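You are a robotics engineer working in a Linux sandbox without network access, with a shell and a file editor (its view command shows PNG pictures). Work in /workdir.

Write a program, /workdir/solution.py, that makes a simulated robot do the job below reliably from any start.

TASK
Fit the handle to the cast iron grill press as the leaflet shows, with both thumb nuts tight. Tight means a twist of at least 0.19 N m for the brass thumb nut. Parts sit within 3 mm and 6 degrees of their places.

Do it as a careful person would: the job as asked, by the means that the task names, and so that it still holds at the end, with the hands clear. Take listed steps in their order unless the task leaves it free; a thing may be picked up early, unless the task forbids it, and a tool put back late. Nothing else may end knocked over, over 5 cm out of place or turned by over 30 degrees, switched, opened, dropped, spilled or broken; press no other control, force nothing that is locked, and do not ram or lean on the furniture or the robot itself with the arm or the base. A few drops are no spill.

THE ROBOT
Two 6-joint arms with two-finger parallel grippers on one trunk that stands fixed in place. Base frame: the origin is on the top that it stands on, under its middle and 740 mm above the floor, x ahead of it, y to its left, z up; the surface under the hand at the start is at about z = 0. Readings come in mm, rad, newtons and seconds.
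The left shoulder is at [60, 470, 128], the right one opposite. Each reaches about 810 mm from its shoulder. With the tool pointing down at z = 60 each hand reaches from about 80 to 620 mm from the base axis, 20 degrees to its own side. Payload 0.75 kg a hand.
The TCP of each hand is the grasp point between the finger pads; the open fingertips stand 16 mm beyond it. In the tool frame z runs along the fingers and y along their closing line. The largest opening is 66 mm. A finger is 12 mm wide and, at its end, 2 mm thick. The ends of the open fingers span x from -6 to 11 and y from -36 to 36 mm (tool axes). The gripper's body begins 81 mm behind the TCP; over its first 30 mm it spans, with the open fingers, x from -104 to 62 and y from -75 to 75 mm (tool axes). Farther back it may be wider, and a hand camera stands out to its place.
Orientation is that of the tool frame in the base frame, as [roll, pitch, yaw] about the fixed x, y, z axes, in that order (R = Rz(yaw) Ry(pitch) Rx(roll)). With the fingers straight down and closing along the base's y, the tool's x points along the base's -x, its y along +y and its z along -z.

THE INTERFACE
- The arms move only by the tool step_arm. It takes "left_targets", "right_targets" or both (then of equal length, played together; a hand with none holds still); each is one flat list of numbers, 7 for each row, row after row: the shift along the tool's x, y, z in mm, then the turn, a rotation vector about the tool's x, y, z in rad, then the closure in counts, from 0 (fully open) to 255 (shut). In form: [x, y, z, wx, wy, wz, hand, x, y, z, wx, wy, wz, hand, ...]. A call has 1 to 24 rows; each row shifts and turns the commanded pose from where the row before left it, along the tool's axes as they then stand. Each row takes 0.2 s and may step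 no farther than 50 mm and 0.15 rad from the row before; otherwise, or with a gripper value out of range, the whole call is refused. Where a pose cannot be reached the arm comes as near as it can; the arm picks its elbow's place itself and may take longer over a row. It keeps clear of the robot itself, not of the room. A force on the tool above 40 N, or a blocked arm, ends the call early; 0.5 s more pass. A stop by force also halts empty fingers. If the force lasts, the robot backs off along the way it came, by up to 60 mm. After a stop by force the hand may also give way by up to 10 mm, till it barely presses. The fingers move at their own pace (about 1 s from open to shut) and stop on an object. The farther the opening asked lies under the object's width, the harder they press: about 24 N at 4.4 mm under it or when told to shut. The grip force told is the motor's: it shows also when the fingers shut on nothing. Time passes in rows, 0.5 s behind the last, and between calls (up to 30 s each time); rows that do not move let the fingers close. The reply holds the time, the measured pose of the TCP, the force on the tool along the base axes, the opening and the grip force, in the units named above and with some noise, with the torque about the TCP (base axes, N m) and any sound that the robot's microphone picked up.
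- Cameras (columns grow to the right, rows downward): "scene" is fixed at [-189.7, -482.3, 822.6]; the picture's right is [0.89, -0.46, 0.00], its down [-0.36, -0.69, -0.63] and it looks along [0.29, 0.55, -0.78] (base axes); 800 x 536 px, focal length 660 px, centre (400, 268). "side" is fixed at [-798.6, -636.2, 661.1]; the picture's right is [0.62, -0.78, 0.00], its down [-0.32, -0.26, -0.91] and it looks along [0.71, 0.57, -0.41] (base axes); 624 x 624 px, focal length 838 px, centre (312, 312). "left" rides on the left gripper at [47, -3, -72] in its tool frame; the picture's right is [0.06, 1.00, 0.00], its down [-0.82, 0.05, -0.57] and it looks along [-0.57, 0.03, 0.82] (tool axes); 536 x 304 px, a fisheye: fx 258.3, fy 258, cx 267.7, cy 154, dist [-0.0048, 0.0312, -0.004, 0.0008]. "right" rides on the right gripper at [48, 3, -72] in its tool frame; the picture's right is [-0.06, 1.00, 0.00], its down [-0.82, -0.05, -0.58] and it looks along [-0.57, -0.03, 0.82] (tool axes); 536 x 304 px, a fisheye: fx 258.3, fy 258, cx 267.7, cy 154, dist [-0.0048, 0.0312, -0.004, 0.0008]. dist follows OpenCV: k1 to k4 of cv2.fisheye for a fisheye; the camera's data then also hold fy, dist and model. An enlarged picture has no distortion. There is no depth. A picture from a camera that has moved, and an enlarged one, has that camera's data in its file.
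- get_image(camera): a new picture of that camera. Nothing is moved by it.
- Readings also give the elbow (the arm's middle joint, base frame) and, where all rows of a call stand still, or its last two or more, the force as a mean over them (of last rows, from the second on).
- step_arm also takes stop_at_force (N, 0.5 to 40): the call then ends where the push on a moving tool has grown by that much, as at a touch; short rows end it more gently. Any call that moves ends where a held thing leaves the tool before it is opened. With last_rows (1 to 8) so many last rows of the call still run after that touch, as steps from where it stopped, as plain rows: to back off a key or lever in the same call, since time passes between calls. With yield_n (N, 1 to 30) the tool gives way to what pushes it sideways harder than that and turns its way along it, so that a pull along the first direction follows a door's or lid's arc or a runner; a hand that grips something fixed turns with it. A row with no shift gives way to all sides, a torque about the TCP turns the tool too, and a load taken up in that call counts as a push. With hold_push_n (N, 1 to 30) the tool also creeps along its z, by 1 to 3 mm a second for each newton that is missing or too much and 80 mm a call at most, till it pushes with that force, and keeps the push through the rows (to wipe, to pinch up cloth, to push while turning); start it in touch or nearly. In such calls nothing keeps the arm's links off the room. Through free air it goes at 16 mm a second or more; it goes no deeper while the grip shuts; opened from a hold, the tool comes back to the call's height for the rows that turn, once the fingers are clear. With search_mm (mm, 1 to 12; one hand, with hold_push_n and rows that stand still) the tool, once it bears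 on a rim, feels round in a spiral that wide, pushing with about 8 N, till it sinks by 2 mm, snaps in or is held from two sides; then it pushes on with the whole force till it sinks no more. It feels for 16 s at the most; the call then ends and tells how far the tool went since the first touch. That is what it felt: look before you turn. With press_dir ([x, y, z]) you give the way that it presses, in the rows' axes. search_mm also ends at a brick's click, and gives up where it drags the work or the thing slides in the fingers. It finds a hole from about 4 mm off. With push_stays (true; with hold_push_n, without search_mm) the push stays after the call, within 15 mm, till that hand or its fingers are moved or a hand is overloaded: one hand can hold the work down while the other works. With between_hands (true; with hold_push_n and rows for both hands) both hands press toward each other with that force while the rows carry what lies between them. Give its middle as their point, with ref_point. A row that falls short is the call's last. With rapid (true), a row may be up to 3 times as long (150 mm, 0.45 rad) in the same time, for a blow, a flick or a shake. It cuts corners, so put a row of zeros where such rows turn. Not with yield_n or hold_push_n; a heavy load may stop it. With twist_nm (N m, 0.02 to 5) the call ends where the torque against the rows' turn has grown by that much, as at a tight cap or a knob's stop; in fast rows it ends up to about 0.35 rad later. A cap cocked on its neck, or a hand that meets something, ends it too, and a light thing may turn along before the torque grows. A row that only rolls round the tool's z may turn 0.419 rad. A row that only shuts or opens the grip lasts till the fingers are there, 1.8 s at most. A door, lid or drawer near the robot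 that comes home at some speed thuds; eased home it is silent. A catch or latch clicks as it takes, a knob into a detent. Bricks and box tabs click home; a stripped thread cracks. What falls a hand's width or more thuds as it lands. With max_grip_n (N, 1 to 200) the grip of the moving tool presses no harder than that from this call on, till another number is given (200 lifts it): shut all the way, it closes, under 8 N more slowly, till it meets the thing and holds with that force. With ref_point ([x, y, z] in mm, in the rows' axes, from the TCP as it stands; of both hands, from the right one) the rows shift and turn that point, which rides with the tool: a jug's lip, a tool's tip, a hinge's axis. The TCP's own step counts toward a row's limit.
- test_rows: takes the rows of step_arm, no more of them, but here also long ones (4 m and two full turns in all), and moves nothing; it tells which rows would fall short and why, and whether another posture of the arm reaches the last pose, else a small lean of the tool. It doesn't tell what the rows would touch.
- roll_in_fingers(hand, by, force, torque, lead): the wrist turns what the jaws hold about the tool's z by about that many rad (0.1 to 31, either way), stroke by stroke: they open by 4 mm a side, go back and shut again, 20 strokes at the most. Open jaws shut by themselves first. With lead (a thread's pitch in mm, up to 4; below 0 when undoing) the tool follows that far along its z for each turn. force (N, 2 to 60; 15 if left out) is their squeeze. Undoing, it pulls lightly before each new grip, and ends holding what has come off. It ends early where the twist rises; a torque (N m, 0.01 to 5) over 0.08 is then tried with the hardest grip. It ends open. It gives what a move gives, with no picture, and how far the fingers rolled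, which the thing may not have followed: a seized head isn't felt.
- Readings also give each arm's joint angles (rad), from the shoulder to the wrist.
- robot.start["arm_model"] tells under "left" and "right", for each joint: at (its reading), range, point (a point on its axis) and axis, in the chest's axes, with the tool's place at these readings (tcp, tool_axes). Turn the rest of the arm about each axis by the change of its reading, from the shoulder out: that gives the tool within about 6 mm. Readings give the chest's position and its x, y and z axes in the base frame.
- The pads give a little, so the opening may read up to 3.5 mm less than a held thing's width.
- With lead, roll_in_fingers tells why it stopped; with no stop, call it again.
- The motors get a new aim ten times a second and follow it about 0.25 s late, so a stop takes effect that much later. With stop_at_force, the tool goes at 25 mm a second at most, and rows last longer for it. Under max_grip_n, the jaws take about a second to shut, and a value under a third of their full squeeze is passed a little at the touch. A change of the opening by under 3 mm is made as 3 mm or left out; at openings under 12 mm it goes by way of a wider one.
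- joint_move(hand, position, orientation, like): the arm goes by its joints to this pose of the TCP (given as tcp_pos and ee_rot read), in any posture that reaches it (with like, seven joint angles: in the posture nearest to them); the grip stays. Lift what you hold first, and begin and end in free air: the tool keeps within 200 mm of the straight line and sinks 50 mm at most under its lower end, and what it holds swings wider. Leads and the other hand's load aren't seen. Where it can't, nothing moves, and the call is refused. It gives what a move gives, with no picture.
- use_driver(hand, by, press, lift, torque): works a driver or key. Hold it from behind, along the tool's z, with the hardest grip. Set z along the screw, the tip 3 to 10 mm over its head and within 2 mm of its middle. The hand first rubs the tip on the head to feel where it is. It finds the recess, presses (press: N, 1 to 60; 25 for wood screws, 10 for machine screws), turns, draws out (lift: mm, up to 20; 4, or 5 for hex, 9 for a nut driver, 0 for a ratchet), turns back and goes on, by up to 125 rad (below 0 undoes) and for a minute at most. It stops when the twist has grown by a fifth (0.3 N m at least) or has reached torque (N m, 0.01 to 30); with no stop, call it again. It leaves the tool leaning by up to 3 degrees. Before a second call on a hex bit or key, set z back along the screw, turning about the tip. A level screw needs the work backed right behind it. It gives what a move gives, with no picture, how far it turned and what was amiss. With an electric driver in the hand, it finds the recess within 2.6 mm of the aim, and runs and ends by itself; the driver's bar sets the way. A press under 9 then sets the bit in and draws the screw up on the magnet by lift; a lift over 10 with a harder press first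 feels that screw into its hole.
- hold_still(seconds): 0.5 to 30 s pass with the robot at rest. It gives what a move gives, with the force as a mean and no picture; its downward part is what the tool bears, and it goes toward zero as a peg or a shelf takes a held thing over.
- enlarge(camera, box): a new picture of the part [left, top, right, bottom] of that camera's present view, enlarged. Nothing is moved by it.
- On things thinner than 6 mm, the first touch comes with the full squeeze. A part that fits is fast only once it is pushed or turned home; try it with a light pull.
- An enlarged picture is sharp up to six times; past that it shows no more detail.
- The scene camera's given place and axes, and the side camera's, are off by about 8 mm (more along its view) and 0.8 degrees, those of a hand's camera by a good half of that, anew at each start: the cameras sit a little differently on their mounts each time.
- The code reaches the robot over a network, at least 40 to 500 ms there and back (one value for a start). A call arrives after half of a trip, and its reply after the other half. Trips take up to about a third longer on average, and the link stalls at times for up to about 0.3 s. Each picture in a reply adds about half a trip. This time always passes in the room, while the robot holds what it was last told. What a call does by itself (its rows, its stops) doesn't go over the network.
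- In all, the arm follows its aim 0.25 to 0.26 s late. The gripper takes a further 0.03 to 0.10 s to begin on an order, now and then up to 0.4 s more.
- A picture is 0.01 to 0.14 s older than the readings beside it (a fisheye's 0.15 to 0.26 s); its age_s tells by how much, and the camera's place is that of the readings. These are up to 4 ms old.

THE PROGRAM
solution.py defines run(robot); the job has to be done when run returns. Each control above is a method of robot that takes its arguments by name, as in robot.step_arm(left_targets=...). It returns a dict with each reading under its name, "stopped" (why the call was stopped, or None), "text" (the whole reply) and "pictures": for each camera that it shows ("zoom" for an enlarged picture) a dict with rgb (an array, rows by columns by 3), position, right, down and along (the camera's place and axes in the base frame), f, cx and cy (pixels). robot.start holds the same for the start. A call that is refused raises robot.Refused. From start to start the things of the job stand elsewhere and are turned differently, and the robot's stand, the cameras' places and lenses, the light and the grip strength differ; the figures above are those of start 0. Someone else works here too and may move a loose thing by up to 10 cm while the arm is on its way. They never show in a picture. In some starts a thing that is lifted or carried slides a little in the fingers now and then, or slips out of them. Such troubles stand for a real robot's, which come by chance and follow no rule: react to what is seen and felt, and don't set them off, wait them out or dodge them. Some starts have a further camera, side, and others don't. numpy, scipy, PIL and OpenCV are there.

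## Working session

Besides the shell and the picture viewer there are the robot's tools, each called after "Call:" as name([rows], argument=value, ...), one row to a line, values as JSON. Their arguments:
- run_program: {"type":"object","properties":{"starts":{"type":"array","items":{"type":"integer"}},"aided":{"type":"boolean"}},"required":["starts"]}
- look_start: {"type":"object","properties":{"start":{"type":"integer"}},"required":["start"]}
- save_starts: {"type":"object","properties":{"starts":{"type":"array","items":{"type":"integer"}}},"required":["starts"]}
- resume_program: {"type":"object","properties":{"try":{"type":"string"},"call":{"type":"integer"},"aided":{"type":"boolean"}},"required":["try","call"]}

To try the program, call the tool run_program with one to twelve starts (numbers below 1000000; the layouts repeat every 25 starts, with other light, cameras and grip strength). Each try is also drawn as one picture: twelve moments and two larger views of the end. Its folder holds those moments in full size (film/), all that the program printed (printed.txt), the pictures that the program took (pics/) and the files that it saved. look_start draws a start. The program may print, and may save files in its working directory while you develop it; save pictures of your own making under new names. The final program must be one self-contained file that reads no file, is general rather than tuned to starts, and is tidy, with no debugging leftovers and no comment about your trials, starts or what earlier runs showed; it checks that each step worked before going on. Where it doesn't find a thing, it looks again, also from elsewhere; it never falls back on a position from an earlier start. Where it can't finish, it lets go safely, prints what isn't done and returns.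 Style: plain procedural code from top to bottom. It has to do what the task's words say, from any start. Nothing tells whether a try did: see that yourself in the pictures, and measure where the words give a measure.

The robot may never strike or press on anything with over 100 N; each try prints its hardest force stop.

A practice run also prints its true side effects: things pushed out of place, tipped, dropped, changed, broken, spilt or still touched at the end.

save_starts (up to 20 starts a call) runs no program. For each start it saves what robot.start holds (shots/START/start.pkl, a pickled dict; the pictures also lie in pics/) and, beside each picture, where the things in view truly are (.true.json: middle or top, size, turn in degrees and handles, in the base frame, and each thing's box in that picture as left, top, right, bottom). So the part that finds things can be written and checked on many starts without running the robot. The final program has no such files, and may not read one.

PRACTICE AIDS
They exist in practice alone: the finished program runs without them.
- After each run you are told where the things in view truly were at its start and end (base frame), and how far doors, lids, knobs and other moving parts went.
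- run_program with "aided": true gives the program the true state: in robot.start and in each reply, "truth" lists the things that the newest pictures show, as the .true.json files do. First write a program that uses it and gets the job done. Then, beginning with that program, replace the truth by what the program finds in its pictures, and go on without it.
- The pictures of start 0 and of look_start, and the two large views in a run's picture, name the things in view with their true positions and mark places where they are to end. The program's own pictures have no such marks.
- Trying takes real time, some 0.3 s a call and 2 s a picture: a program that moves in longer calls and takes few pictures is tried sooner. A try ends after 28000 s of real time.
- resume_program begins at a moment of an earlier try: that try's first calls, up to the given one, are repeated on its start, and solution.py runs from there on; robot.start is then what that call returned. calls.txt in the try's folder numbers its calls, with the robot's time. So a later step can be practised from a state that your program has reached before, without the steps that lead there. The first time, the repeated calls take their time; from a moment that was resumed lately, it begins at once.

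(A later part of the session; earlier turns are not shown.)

View /tmp/m.png

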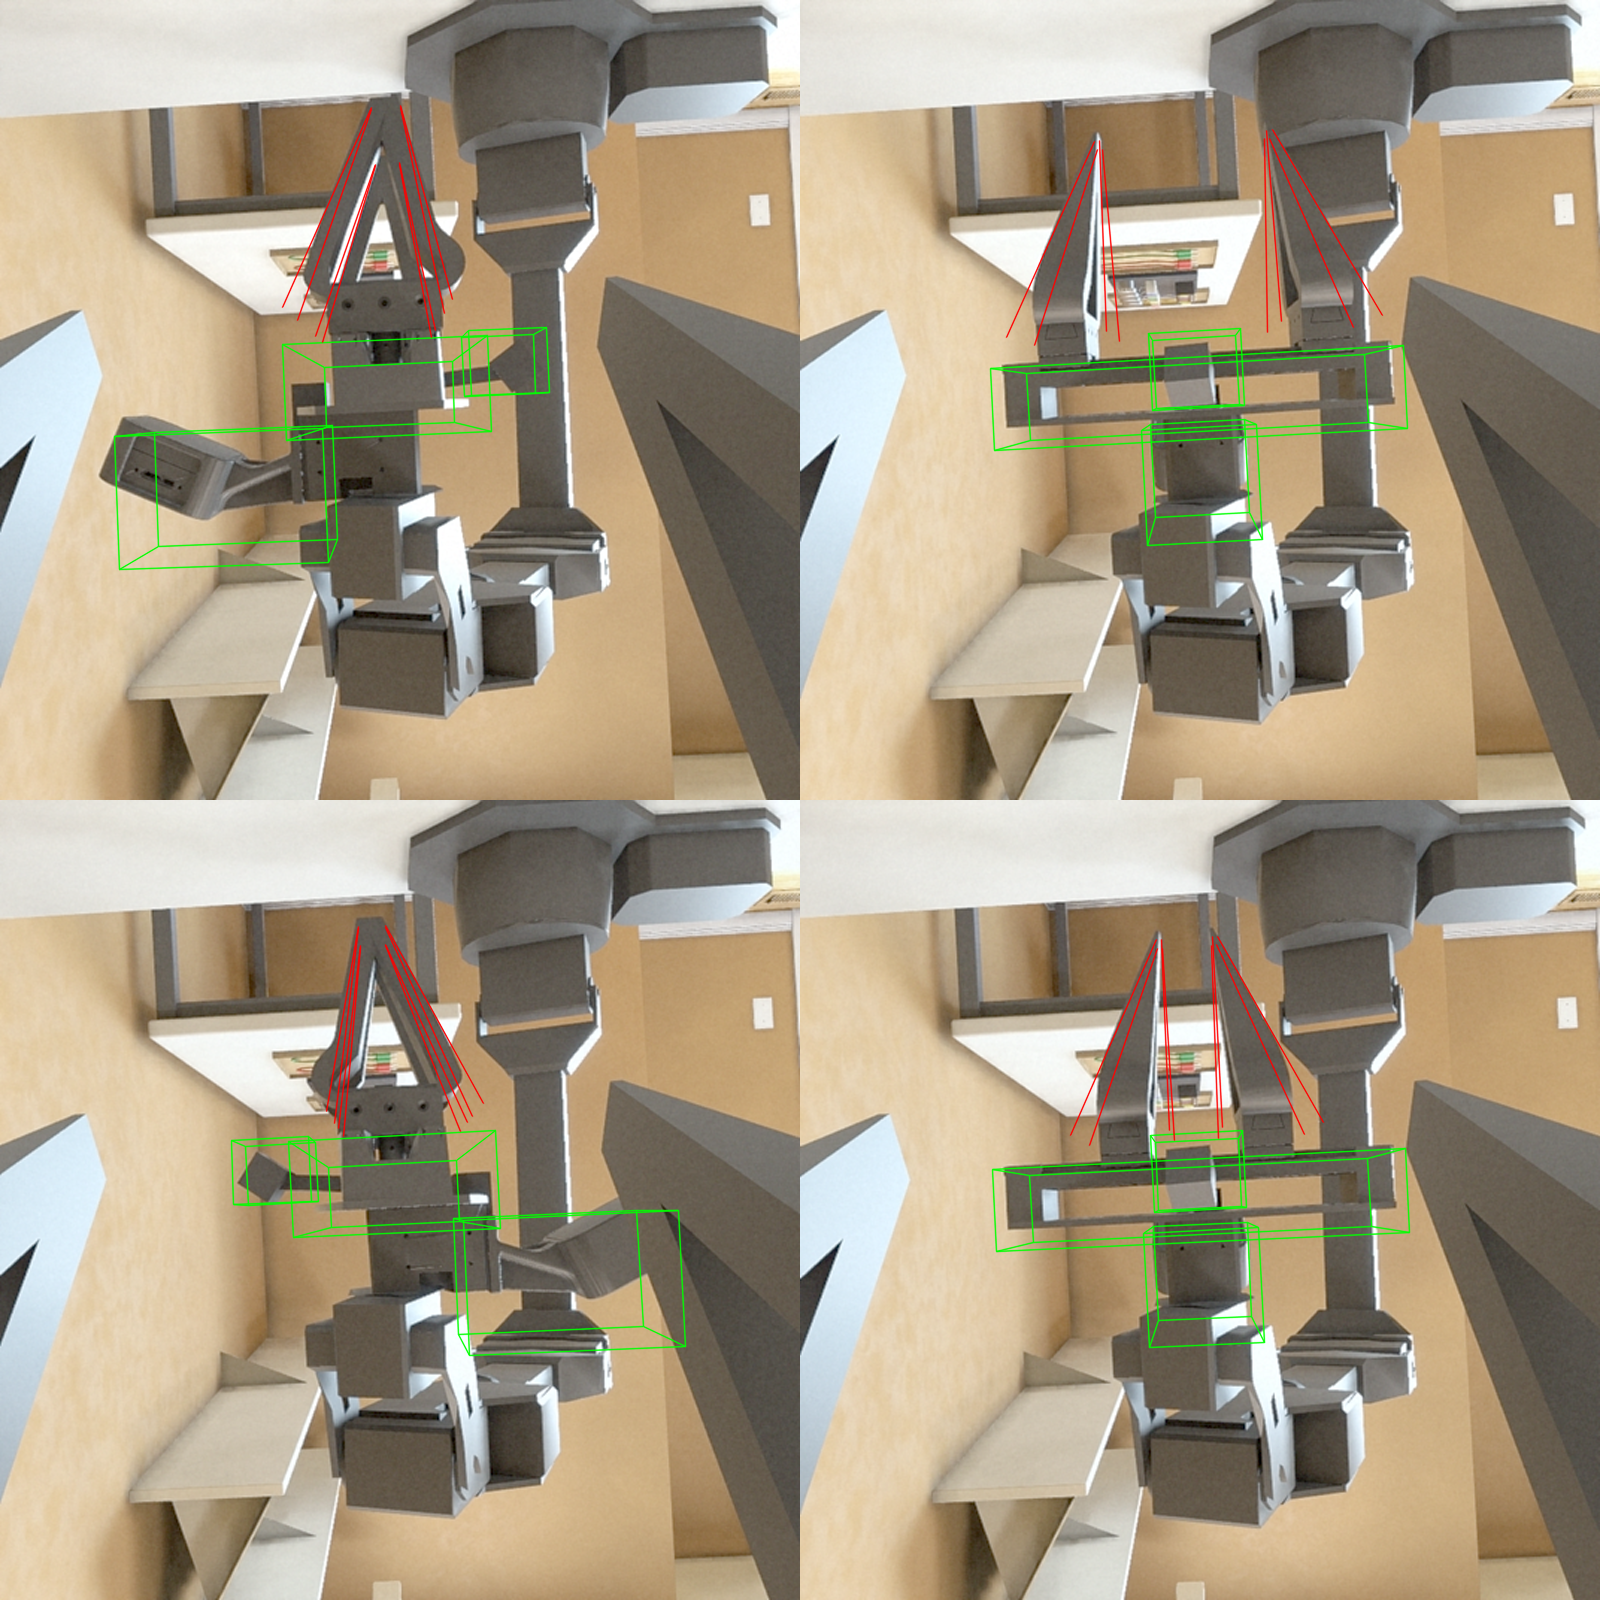

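```bash
cd /workdir && ls && wc -l src/*.py && cat src/00_head.py src/10_geometry.py
```

```text
__pycache__
dev
old
pics
runs
shots
show_truth.py
solution.py
src
src_v1
src_v2
src_v3
src_v4
src_v5
start0
   79 src/00_head.py
  101 src/10_geometry.py
  321 src/20_arm.py
  319 src/30_pictures.py
  254 src/40_table.py
  446 src/50_parts.py
  108 src/60_plate.py
  240 src/70_job.py
 1868 total
"""Fit the handle to the cast iron grill press: standoffs, handle, thumb nuts.

Each hand first calibrates itself and its camera by looking at the plate. Parts are found by
their edges, measured again just before they are gripped and once more in the fingers, and
every step is checked by sight or by feel.

Lengths are in mm, angles in rad, places in the base frame. A pose is a 4 x 4 matrix. A part's
own frame has its origin in the middle of its underside and z along its holes.
"""
from collections import namedtuple
from functools import cache
from itertools import islice, product
from types import SimpleNamespace

import cv2
import numpy as np
from scipy import ndimage
from scipy.spatial.transform import Rotation

HANDS = ("left", "right")
SIDE = {"left": 1, "right": -1}
UP = np.array([0.0, 0.0, 1.0])
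DEG = np.pi / 180

# Shapes: half length and width, corner radius, height, where the side wall ends below, holes along x,
# and by how much the holes, or else the whole, stand out in a picture.
Shape = namedtuple("Shape", "name half corner top skirt holes contrast")
PLATE = Shape("plate", (95, 51.9), 13.9, 9, 2, (), 0.8)
STANDOFF = Shape("standoff", (8, 8), 8, 36, 0.5, (0,), 0.3)
HANDLE = Shape("handle", (72, 15), 0.5, 22, 0.5, (-48, 48), 0.3)
NUT = Shape("nut", (11.8, 11.8), 11.8, 15, 5.5, (0,), 0.3)
HUB = Shape("hub", (7.5, 7.5), 7.5, 5.5, 0.5, (0,), 0)  # of a nut
STUD = Shape("stud", (3, 3), 3, 86.4, 16, (), 0)
TRAYS = {"left": Shape("tray", (95, 85), 0, 14, 0, (), 0.45), "right": Shape("tray", (75, 85), 0, 14, 0, (), 0.45)}
PARTS = {"left": (HANDLE, STANDOFF), "right": (NUT,)}
# How a part may come to rest: tilts, each with the turns about the vertical at which it is looked for (degrees).
RESTS = {STANDOFF: {0: [0], 58: range(0, 360, 12), 90: range(0, 180, 12)},
         NUT: {0: [0], 48: range(0, 360, 24), 90: range(0, 360, 15), 180: [0]},
         HANDLE: {0: range(0, 180, 4), 25: range(0, 360, 4), 90: range(0, 180, 4)}}
# The tilts at which a part may be set aside, the most useful first. The handle falls flat from its second.
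SET_DOWN = {STANDOFF: (0, 90), NUT: (0, 90, 180), HANDLE: (0, 42)}
BEVEL, HOLE = 0.6, 3.9
STUD_TOP = 86.4
STANDOFF_SEAT, HANDLE_SEAT, NUT_SEAT = 16.0, 52.0, 74.0
NUT_REST = 80.0  # a nut slides down this far before its thread takes
TIGHT = 0.19  # N m
PLATE_GYRATION = 75.0  # how far from its middle the plate seems to rub on the table
PLATE_FACE, TRAY_FLOOR, TRAY_WALL = 12.0, 4.0, 4.0
LEAFLET_SLOPE, LEAFLET_WIDTH, LEAFLET_DEPTH = 60 * DEG, 420, 215

# The arms.
JOINTS = [0, 1, 3, 4, 5, 6]
WAIST_LIMIT = 1.335  # the robot refuses to swing an arm farther inward
# Command less reading of each joint after it has moved down, and up: friction and weight.
# It changes as the upper arm reaches out and as the tool leans.
JOINT_LAG = np.array([[-0.30, -1.08, -1.08, -0.12, -0.18, -0.37], [0.30, -0.02, -0.02, 0.12, 0.14, 0.37]]) * DEG
LAG_BY_REACH = np.array([[0, -1.24, 0, 0, 0, 0], [0, -0.64, 0, 0, 0, 0]]) * DEG
LAG_BY_LEAN = np.array([0, -0.37, 0, -0.6, -0.3, 0]) * DEG
JOINT_JITTER = np.array([0.08, 0.12, 0.13, 0.08, 0.12, 0.15]) * DEG
BODY_BOXES = [((-104, 62), (-75, 75))]  # a gripper's body, from 81 mm behind the TCP on
BODY = np.array([point for xs, ys in BODY_BOXES for point in product(np.linspace(*xs, 8), np.linspace(*ys, 7), (-81, -111))])
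OPEN, FINGER_END = 66.0, np.array([3.5, 0, 16])
MOST_SLANT = 53  # degrees by which the tool may slant near the table
TURNING_LEANS = (38, 45, 52)  # gripped so, a part can be given a quarter turn
TRAVEL_HEIGHT = 145.0
NUT_PADS, NUT_GAP = np.array([0, 0, 11.5]), 33.0  # where in the tool a nut is turned, and the gap between strokes
STROKE = 5.6

S = SimpleNamespace()  # all that is known about the robot and the table


class Mishap(Exception):
    """Something went wrong that another attempt may set right."""


class Unfinished(Exception):
    """A step of the job could not be done."""


# ---------------------------------------------------------------- geometry

def turn(vector):
    return cv2.Rodrigues(np.asarray(vector, float))[0]


def turn_vector(matrix):
    return Rotation.from_matrix(matrix).as_rotvec()


def pose(position=(0, 0, 0), rotation=np.eye(3)):
    result = np.eye(4)
    result[:3, :3], result[:3, 3] = rotation, position
    return result


def inverse(T):
    return pose(-T[:3, :3].T @ T[:3, 3], T[:3, :3].T)


def apply(T, points):
    return np.asarray(points, float) @ T[:3, :3].T + T[:3, 3]


def shifted(T, by):
    return pose(T[:3, 3] + by, T[:3, :3])


def unit(vectors):
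    return vectors / (np.linalg.norm(vectors, axis=-1, keepdims=True) + 1e-12)


def from_axes(position, axes):
    u, _, vt = np.linalg.svd(np.array(axes, float).T)
    return pose(position, u @ vt)


def flat_pose(x, y, yaw, z=0.0):
    return pose((x, y, z), turn(UP * yaw))


def pointing(yaw, lean=0.0):
    """The tool pointing down; a lean takes the wrist away from the camera's side."""
    return turn(UP * yaw) @ turn([0, lean, 0]) @ np.diag([-1.0, 1.0, -1.0])


def yaw_of(T):
    return np.arctan2(T[1, 0], T[0, 0])


def yaw_and_lean(tool):
    yaw = np.arctan2(-tool[0, 1], tool[1, 1])
    return yaw, np.arctan2(-tool[:3, 2] @ turn(UP * yaw)[:, 0], -tool[2, 2])


def is_round(shape):
    return shape.corner == shape.half[0]


def outline(half, corner, spacing):
    """Points round a rectangle with rounded corners, at z = 0, and their outward normals."""
    points, normals = [], []
    for k in range(4):
        R = turn(UP * k * np.pi / 2)
        a, b = half[k % 2] - corner, half[1 - k % 2] - corner
        count = int(2 * b / spacing)
        for s in (np.arange(count) + 0.5) / max(count, 1):
            points.append(R @ [a + corner, b * (2 * s - 1), 0])
            normals.append(R[:, 0])
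        count = round(corner * np.pi / 2 / spacing)
        for s in (np.arange(count) + 0.5) / max(count, 1):
            normal = turn(UP * s * np.pi / 2)[:, 0]
            points.append(R @ ([a, b, 0] + corner * normal))
            normals.append(R @ normal)
    return np.array(points), np.array(normals)


def shell(shape, T):
    """Points along the upper and lower edges of a shape at a pose."""
    return apply(T, np.vstack([outline(piece.half, piece.corner, 3)[0] + UP * z
                               for piece in [shape] + [HUB] * (shape is NUT) for z in (piece.skirt, piece.top - BEVEL)]))


def lying(shape, tilt, yaw):
    """The pose of a part that rests over the origin, tilted by so many degrees; the handle about its length."""
    T = flat_pose(0, 0, yaw) @ pose(rotation=turn([tilt * DEG, 0, 0])) @ pose(-UP * shape.top / 2)
    return shifted(T, -UP * (shell(shape, T)[:, 2].min() - BEVEL * abs(T[2, 2])))


def rim(points, normals, z):
    """An outline at a height as edges: pairs of a point and the next one along it."""
    points = points + UP * np.reshape(z, (-1, 1))
    return np.stack([points, points + 0.1 * np.cross(UP, normals)], 1)


def line(start, end, count):
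    """A straight line as edges."""
    points = np.linspace(start, end, count)
    return np.stack([points, points + 0.1 * unit(points[-1] - points[0])], 1)
```

```bash
cd /workdir && cat src/20_arm.py
```

```text
# ---------------------------------------------------------------- the arms' model

# A hand's calibration: joint offsets, shift and turn of its camera on the tool,
# shift of its shoulder, and the sag of four joints under their weight.
OFFSET, MOUNT, SHOULDER, SAG = slice(0, 6), slice(6, 12), slice(12, 15), slice(15, 19)
CALIBRATION_SPREAD = np.r_[np.array([2, 1, 1.5, 4, 4, 3]) * DEG, 6, 4, 7, [0.5 * DEG] * 3,
                           [1.5] * 3, np.array([0.4, 0.5, 0.4, 0.4]) * DEG]
SLOT = {"left": slice(0, 19), "right": slice(19, 38)}
PLACE = slice(38, 41)  # the plate's x, y and yaw are estimated along with them


def forward(hand, q):
    """The tool's pose at these joint angles, with each joint's axis and a point on it."""
    arm = S.arm[hand]
    R, t, axes, points = np.eye(3), S.chest, [], []
    for axis, point, angle in zip(arm.axes, arm.points, q - arm.rest):
        axes.append(R @ axis)
        points.append(R @ point + t)
        step = turn(axis * angle)
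        t, R = t + R @ (point - step @ point), R @ step
    return pose(t, R) @ arm.tool, np.array(axes), np.array(points)


def jacobian(hand, q, point):
    _, axes, points = forward(hand, q)
    return np.vstack([np.cross(axes, point - points).T, axes.T])


def true_pose(hand, q, state=None):
    """Where the tool really is when the joints read q."""
    c = (S.state if state is None else state)[SLOT[hand]]
    T, axes, points = forward(hand, q)
    arms = np.array([(points[4] - points[1]) / 500, (points[4] - points[2]) / 300, T[:3, 2], T[:3, 2]])
    sag = np.r_[0, c[SAG] * (axes[1:5] * np.cross(UP, arms)).sum(1), 0]
    return shifted(forward(hand, q + c[OFFSET] + sag)[0], c[SHOULDER])


def solve_joints(hand, target, q, true=True):
    """Joint readings that bring the tool to the target, starting from q; and what is left over."""
    weight = np.array([1, 1, 1, 300, 300, 300])
    for _ in range(30):
        T = true_pose(hand, q) if true else forward(hand, q)[0]
        error = weight * np.r_[target[:3, 3] - T[:3, 3], turn_vector(target[:3, :3] @ T[:3, :3].T)]
        if np.abs(error).max() < 0.01:
            break
        J = weight[:, None] * jacobian(hand, q, T[:3, 3])
        step = np.linalg.solve(J.T @ J + 30 * np.eye(6), J.T @ error)
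        q = q + step * min(1, 0.4 / np.abs(step).max())
    return q, np.abs(error).max()


def read_pose(hand):
    rotation = Rotation.from_euler("xyz", S.reply[hand + "_ee_rot"]).as_matrix()
    return pose(S.reply[hand + "_tcp_pos"], rotation)


def take_readings(reply):
    S.reply = reply
    for hand in HANDS:
        rough = np.array(reply[hand + "_joint angles"])[JOINTS]
        S.joints[hand] = solve_joints(hand, read_pose(hand), rough, true=False)[0]


def tool_now(hand):
    return true_pose(hand, S.joints[hand])


def joints_for(hand, target):
    """Joint readings for a true pose, in the elbow-up posture."""
    wrist = target[:3, 3] - 200 * target[:3, 2] - S.arm[hand].points[0]
    bearing = np.arctan2(wrist[1], wrist[0])
    q = np.array([bearing * S.arm[hand].axes[0][2], 0.1, 1.4, 0, 1.6, 0])
    T, axes, _ = forward(hand, q)
    q[5] = np.arctan2(np.cross(T[:3, 1], target[:3, 1]) @ axes[5], T[:3, 1] @ target[:3, 1])
    q, error = solve_joints(hand, target, q)
    q[5] = (q[5] + np.pi) % (2 * np.pi) - np.pi
    return q, error


def waist_margin(hand, target):
    """How many mm the wrist could still swing inward at this pose."""
    c = S.state[SLOT[hand]]
    wrist = target[:3, 3] - 200 * target[:3, 2] - S.arm[hand].points[0] - c[SHOULDER]
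    waist = np.arctan2(wrist[1], wrist[0]) * S.arm[hand].axes[0][2] - c[OFFSET][0]
    return (WAIST_LIMIT - JOINT_LAG[1, 0] - waist) * np.hypot(*wrist[:2])


def tipped(hand, tool, pivot, axis, most):
    """The least turn of the tool about a level axis through a pivot that lets the arm get there, up to most degrees."""
    helps = waist_margin(hand, shifted(tool, np.cross(axis, UP))) > waist_margin(hand, tool)
    for angle in np.arange(0, most + 0.1, 0.5) * (DEG if helps else -DEG):
        R = turn(axis * angle)
        change = pose(pivot - R @ pivot, R)
        if waist_margin(hand, change @ tool) > 2.5:
            break
    return change


def stretch(hand, target):
    """By how many mm the wrist is farther from the shoulder than where the arm moves finely."""
    return max(0, np.linalg.norm(target[:3, 3] - 200 * target[:3, 2] - S.arm[hand].points[1] - S.chest) - 490)


def reachable(hand, target):
    arm = S.arm[hand]
    wrist, *body = np.hypot(*(apply(target, np.vstack([-200 * UP, BODY])) - arm.points[0])[:, :2].T)
    if wrist < 130 or min(body) < 95 or waist_margin(hand, target) < 0:
        return False
    q, error = joints_for(hand, target)
    return error < 0.1 and min(q[2], q[4]) > 0.4 and np.minimum(q - arm.limits[:, 0], arm.limits[:, 1] - q).min() > 0.08


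# ---------------------------------------------------------------- moving

def call(name, **arguments):
    reply = getattr(S.robot, name)(**arguments)
    if "left_tcp_pos" in reply:
        take_readings(reply)
    return reply


def span(shape, grip):
    """How wide a part is between the fingers, with the tool at this pose in the part's frame."""
    return shape.top if abs(grip[2, 1]) > 0.7 else 2 * shape.half[1]


def holds(hand, shape, grip=np.eye(4)):
    return -3 < finger_gap(hand) - span(shape, grip) < 1


def lose_sight(place):
    """Bear in mind that a part has been dropped or pushed near this place."""
    S.drops, S.just_dropped, S.checked = [place * [1, 1, 0]], True, []


def check_grip(hand):
    part = S.held.get(hand)
    if part and ("left the tool" in S.reply["text"] or not holds(hand, part.shape, inverse(part.pose))):
        S.command[hand] = read_pose(hand)
        lose_sight(tool_now(hand)[:3, 3])
        raise Mishap(f"the {S.held.pop(hand).shape.name} slipped out of the fingers")


def lag_at(hand, q):
    """The middle and half the width of the band of commands within which friction holds each joint at q."""
    T, axes, points = forward(hand, q)
    reach, lean = axes[1] @ np.cross(UP, points[2] - points[1]) / 300, axes @ np.cross(UP, T[:3, 2])
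    low, high = S.lag[hand] + LAG_BY_REACH * reach + LAG_BY_LEAN * lean
    return (high + low) / 2, (high - low) / 2


def pin(hand):
    """In free air, tell the arm where to stand outright, so that its commanded pose is known."""
    q = S.joints[hand] + lag_at(hand, S.joints[hand])[0]
    q[0] = min(q[0], WAIST_LIMIT - 0.005)
    T = forward(hand, q)[0]
    try:
        call("joint_move", hand=hand, position=T[:3, 3].tolist(), like=np.insert(q, 2, 0).tolist(),
             orientation=Rotation.from_matrix(T[:3, :3]).as_euler("xyz").tolist())
        S.command[hand] = T
    except S.robot.Refused:
        return
    check_grip(hand)


def play(hand, rows, end, **options):
    """Play rows that lead to this commanded pose. False if the arm stopped or fell short."""
    S.command[hand] = end
    for first in range(0, len(rows), 7 * 24):
        reply = call("step_arm", **{hand + "_targets": np.round(rows[first:first + 7 * 24], 7).tolist()}, **options)
        check_grip(hand)
        if reply["stopped"] or "out of reach" in reply["text"]:
            S.command[hand] = read_pose(hand)
            return False
    return True


def wrist_angle(hand):
    return -SIDE[hand] * S.joints[hand][5]


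def roll(hand, by, pace=0.41, **options):
    """Turn the wrist alone, clockwise as seen from above, pace rad a row."""
    count = int(abs(by) / pace) + 1
    return play(hand, [0, 0, 0, 0, 0, by / count, S.grip[hand]] * count, S.command[hand] @ flat_pose(0, 0, by), **options)


def send(hand, commands, **options):
    """Play commanded joint angles, a row or more for each."""
    rows, last = [], S.command[hand]
    for q in commands:
        T = forward(hand, np.r_[min(q[0], WAIST_LIMIT), q[1:]])[0]
        way, spin = T[:3, 3] - last[:3, 3], turn_vector(last[:3, :3].T @ T[:3, :3])
        count = int(max(np.linalg.norm(way) / 48, np.linalg.norm(spin) / 0.145)) + 1
        for k in range(count):
            R = last[:3, :3] @ turn(spin * k / count)
            rows += [*(R.T @ way / count), *(spin / count), S.grip[hand]]
        last = T
    return play(hand, rows, last, **options)


def drive(hand, path, learn=False, **options):
    """Take the joints through a path of readings, leading each by its friction, and ease off at the end.

    In free air the lag that is left teaches how much lead the joints need.
    """
    q, side, commands = S.joints[hand], np.zeros(6), []
    for after in path:
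        side = np.clip(side + (after - q) / (0.05 * DEG), -1, 1)
        middle, band = lag_at(hand, after)
        commands.append(after + middle + side * band)
        q = after
    if not send(hand, commands + [commands[-1], q + middle], **options):
        return False
    if learn and commands[-1][0] < WAIST_LIMIT:
        short = np.clip(q - S.joints[hand], -0.5 * DEG, 0.5 * DEG) * ((np.abs(side) == 1) | (band > 0.45 * DEG))
        S.lag[hand] += short * (0.2 + 0.2 * np.array([side < 0, side > 0]))
        S.lag[hand] = np.clip(S.lag[hand], JOINT_LAG - 0.8 * DEG, JOINT_LAG + 0.8 * DEG)
    return True


def move(hand, *targets, pace=30.0, **options):
    """Take the tool along straight lines through true poses, pace mm a row."""
    q = S.joints[hand]
    start, path = true_pose(hand, q), []
    for target in targets:
        first, last = q, joints_for(hand, target)[0]
        count = int(max(np.linalg.norm(target[:3, 3] - start[:3, 3]) / pace,
                        np.abs(last - first).max() / min(0.13, pace / 150))) + 1
        for s in np.arange(1, count + 1) / count:
            blend = first + s * (last - first)
            between = pose(start[:3, 3] + s * (target[:3, 3] - start[:3, 3]), true_pose(hand, blend)[:3, :3])
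            q, error = solve_joints(hand, between, blend)
            q = blend if error > 0.1 else q
            path.append(q)
        start = target
    return drive(hand, path, **options)


def rise(hand, height):
    move(hand, shifted(tool_now(hand), UP * height), pace=10)


def retreat(hand):
    """Back out of a tight place, if the tool is in one."""
    target, S.retreat = S.retreat, None
    if target is not None:
        move(hand, target, pace=10)


def climb(hand):
    retreat(hand)
    if tool_now(hand)[2, 3] < TRAVEL_HEIGHT - 10:
        rise(hand, TRAVEL_HEIGHT - tool_now(hand)[2, 3])


def park(hand):
    climb(hand)
    pin(hand)
    move(hand, pose([240, SIDE[hand] * 420, 250], pointing(0)))
    S.working = None


def travel(hand, target, *onward):
    """Up, across, down to the target and onward, once the other hand is out of the way; if need be, round the leaflet's end."""
    if S.working not in (hand, None):
        park(S.working)
    S.working = hand
    climb(hand)
    pin(hand)
    over = [shifted(target, UP * (TRAVEL_HEIGHT - target[2, 3]))] if target[2, 3] < TRAVEL_HEIGHT - 5 else []
    foot, half = leaflet_foot()
    ends = [(T, apply(inverse(foot), T[:3, 3])) for T in (tool_now(hand), (over + [target])[0])]
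    corners = [shifted(T, -at[0] * foot[:3, 0]) for T, at in ends if at[0] > 20 and abs(at[1]) > half]
    return move(hand, *corners * (len(corners) == 1), *over, target, *onward)


def set_fingers(hand, gap):
    S.grip[hand] = int(round(255 * (1 - min(gap, OPEN) / OPEN)))
    call("step_arm", **{hand + "_targets": [0, 0, 0, 0, 0, 0, S.grip[hand]]})


def finger_gap(hand):
    return S.reply[hand + "_finger_gap"]


def pose_error(hand, target, point):
    """How far a point of the tool is from where the target pose puts it, and the turn that is missing."""
    T = tool_now(hand)
    return np.r_[apply(target, point) - apply(T, point), turn_vector(target[:3, :3] @ T[:3, :3].T)]


def nudge(hand, target, point, tolerance, **options):
    """One small step toward the target, by as few joints as will do: each that moves adds jitter."""
    q = S.joints[hand]
    error = pose_error(hand, target, point) / tolerance
    J = jacobian(hand, q, apply(true_pose(hand, q), point)) / tolerance[:, None]
    best = np.inf, np.zeros(6)
    for used in map(np.array, list(product((False, True), repeat=6))[1:]):
        step = np.zeros(6)
        step[used] = np.linalg.lstsq(J[:, used], error, rcond=None)[0]
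        cost = ((error - J @ step) ** 2).sum() + ((J * JOINT_JITTER)[:, used] ** 2).sum()
        if cost < best[0] and (step[0] <= 0 or q[0] + step[0] < WAIST_LIMIT - JOINT_LAG[1, 0]):
            best = cost, step
    count = int(abs(error[2] * tolerance[2]) / 3) + 1
    return drive(hand, [q + best[1] * (k + 1) / count for k in range(count)], **options)


def tolerances(sideways, height, tilt, twist):
    return np.array([sideways, sideways, height, tilt * DEG, tilt * DEG, twist * DEG])


def settle(hand, target, point, tolerance, tries=10):
    """In free air, nudge till a point of the tool is where the target pose puts it. Tells the worst miss."""
    for attempt in range(tries + 1):
        error = pose_error(hand, target, point) / tolerance
        miss = max(np.hypot(*error[:2]), abs(error[2]), np.hypot(*error[3:5]), abs(error[5]))
        if miss < 1 + 0.1 * attempt or attempt == tries or not nudge(hand, target, point, tolerance, learn=True):
            return miss
```

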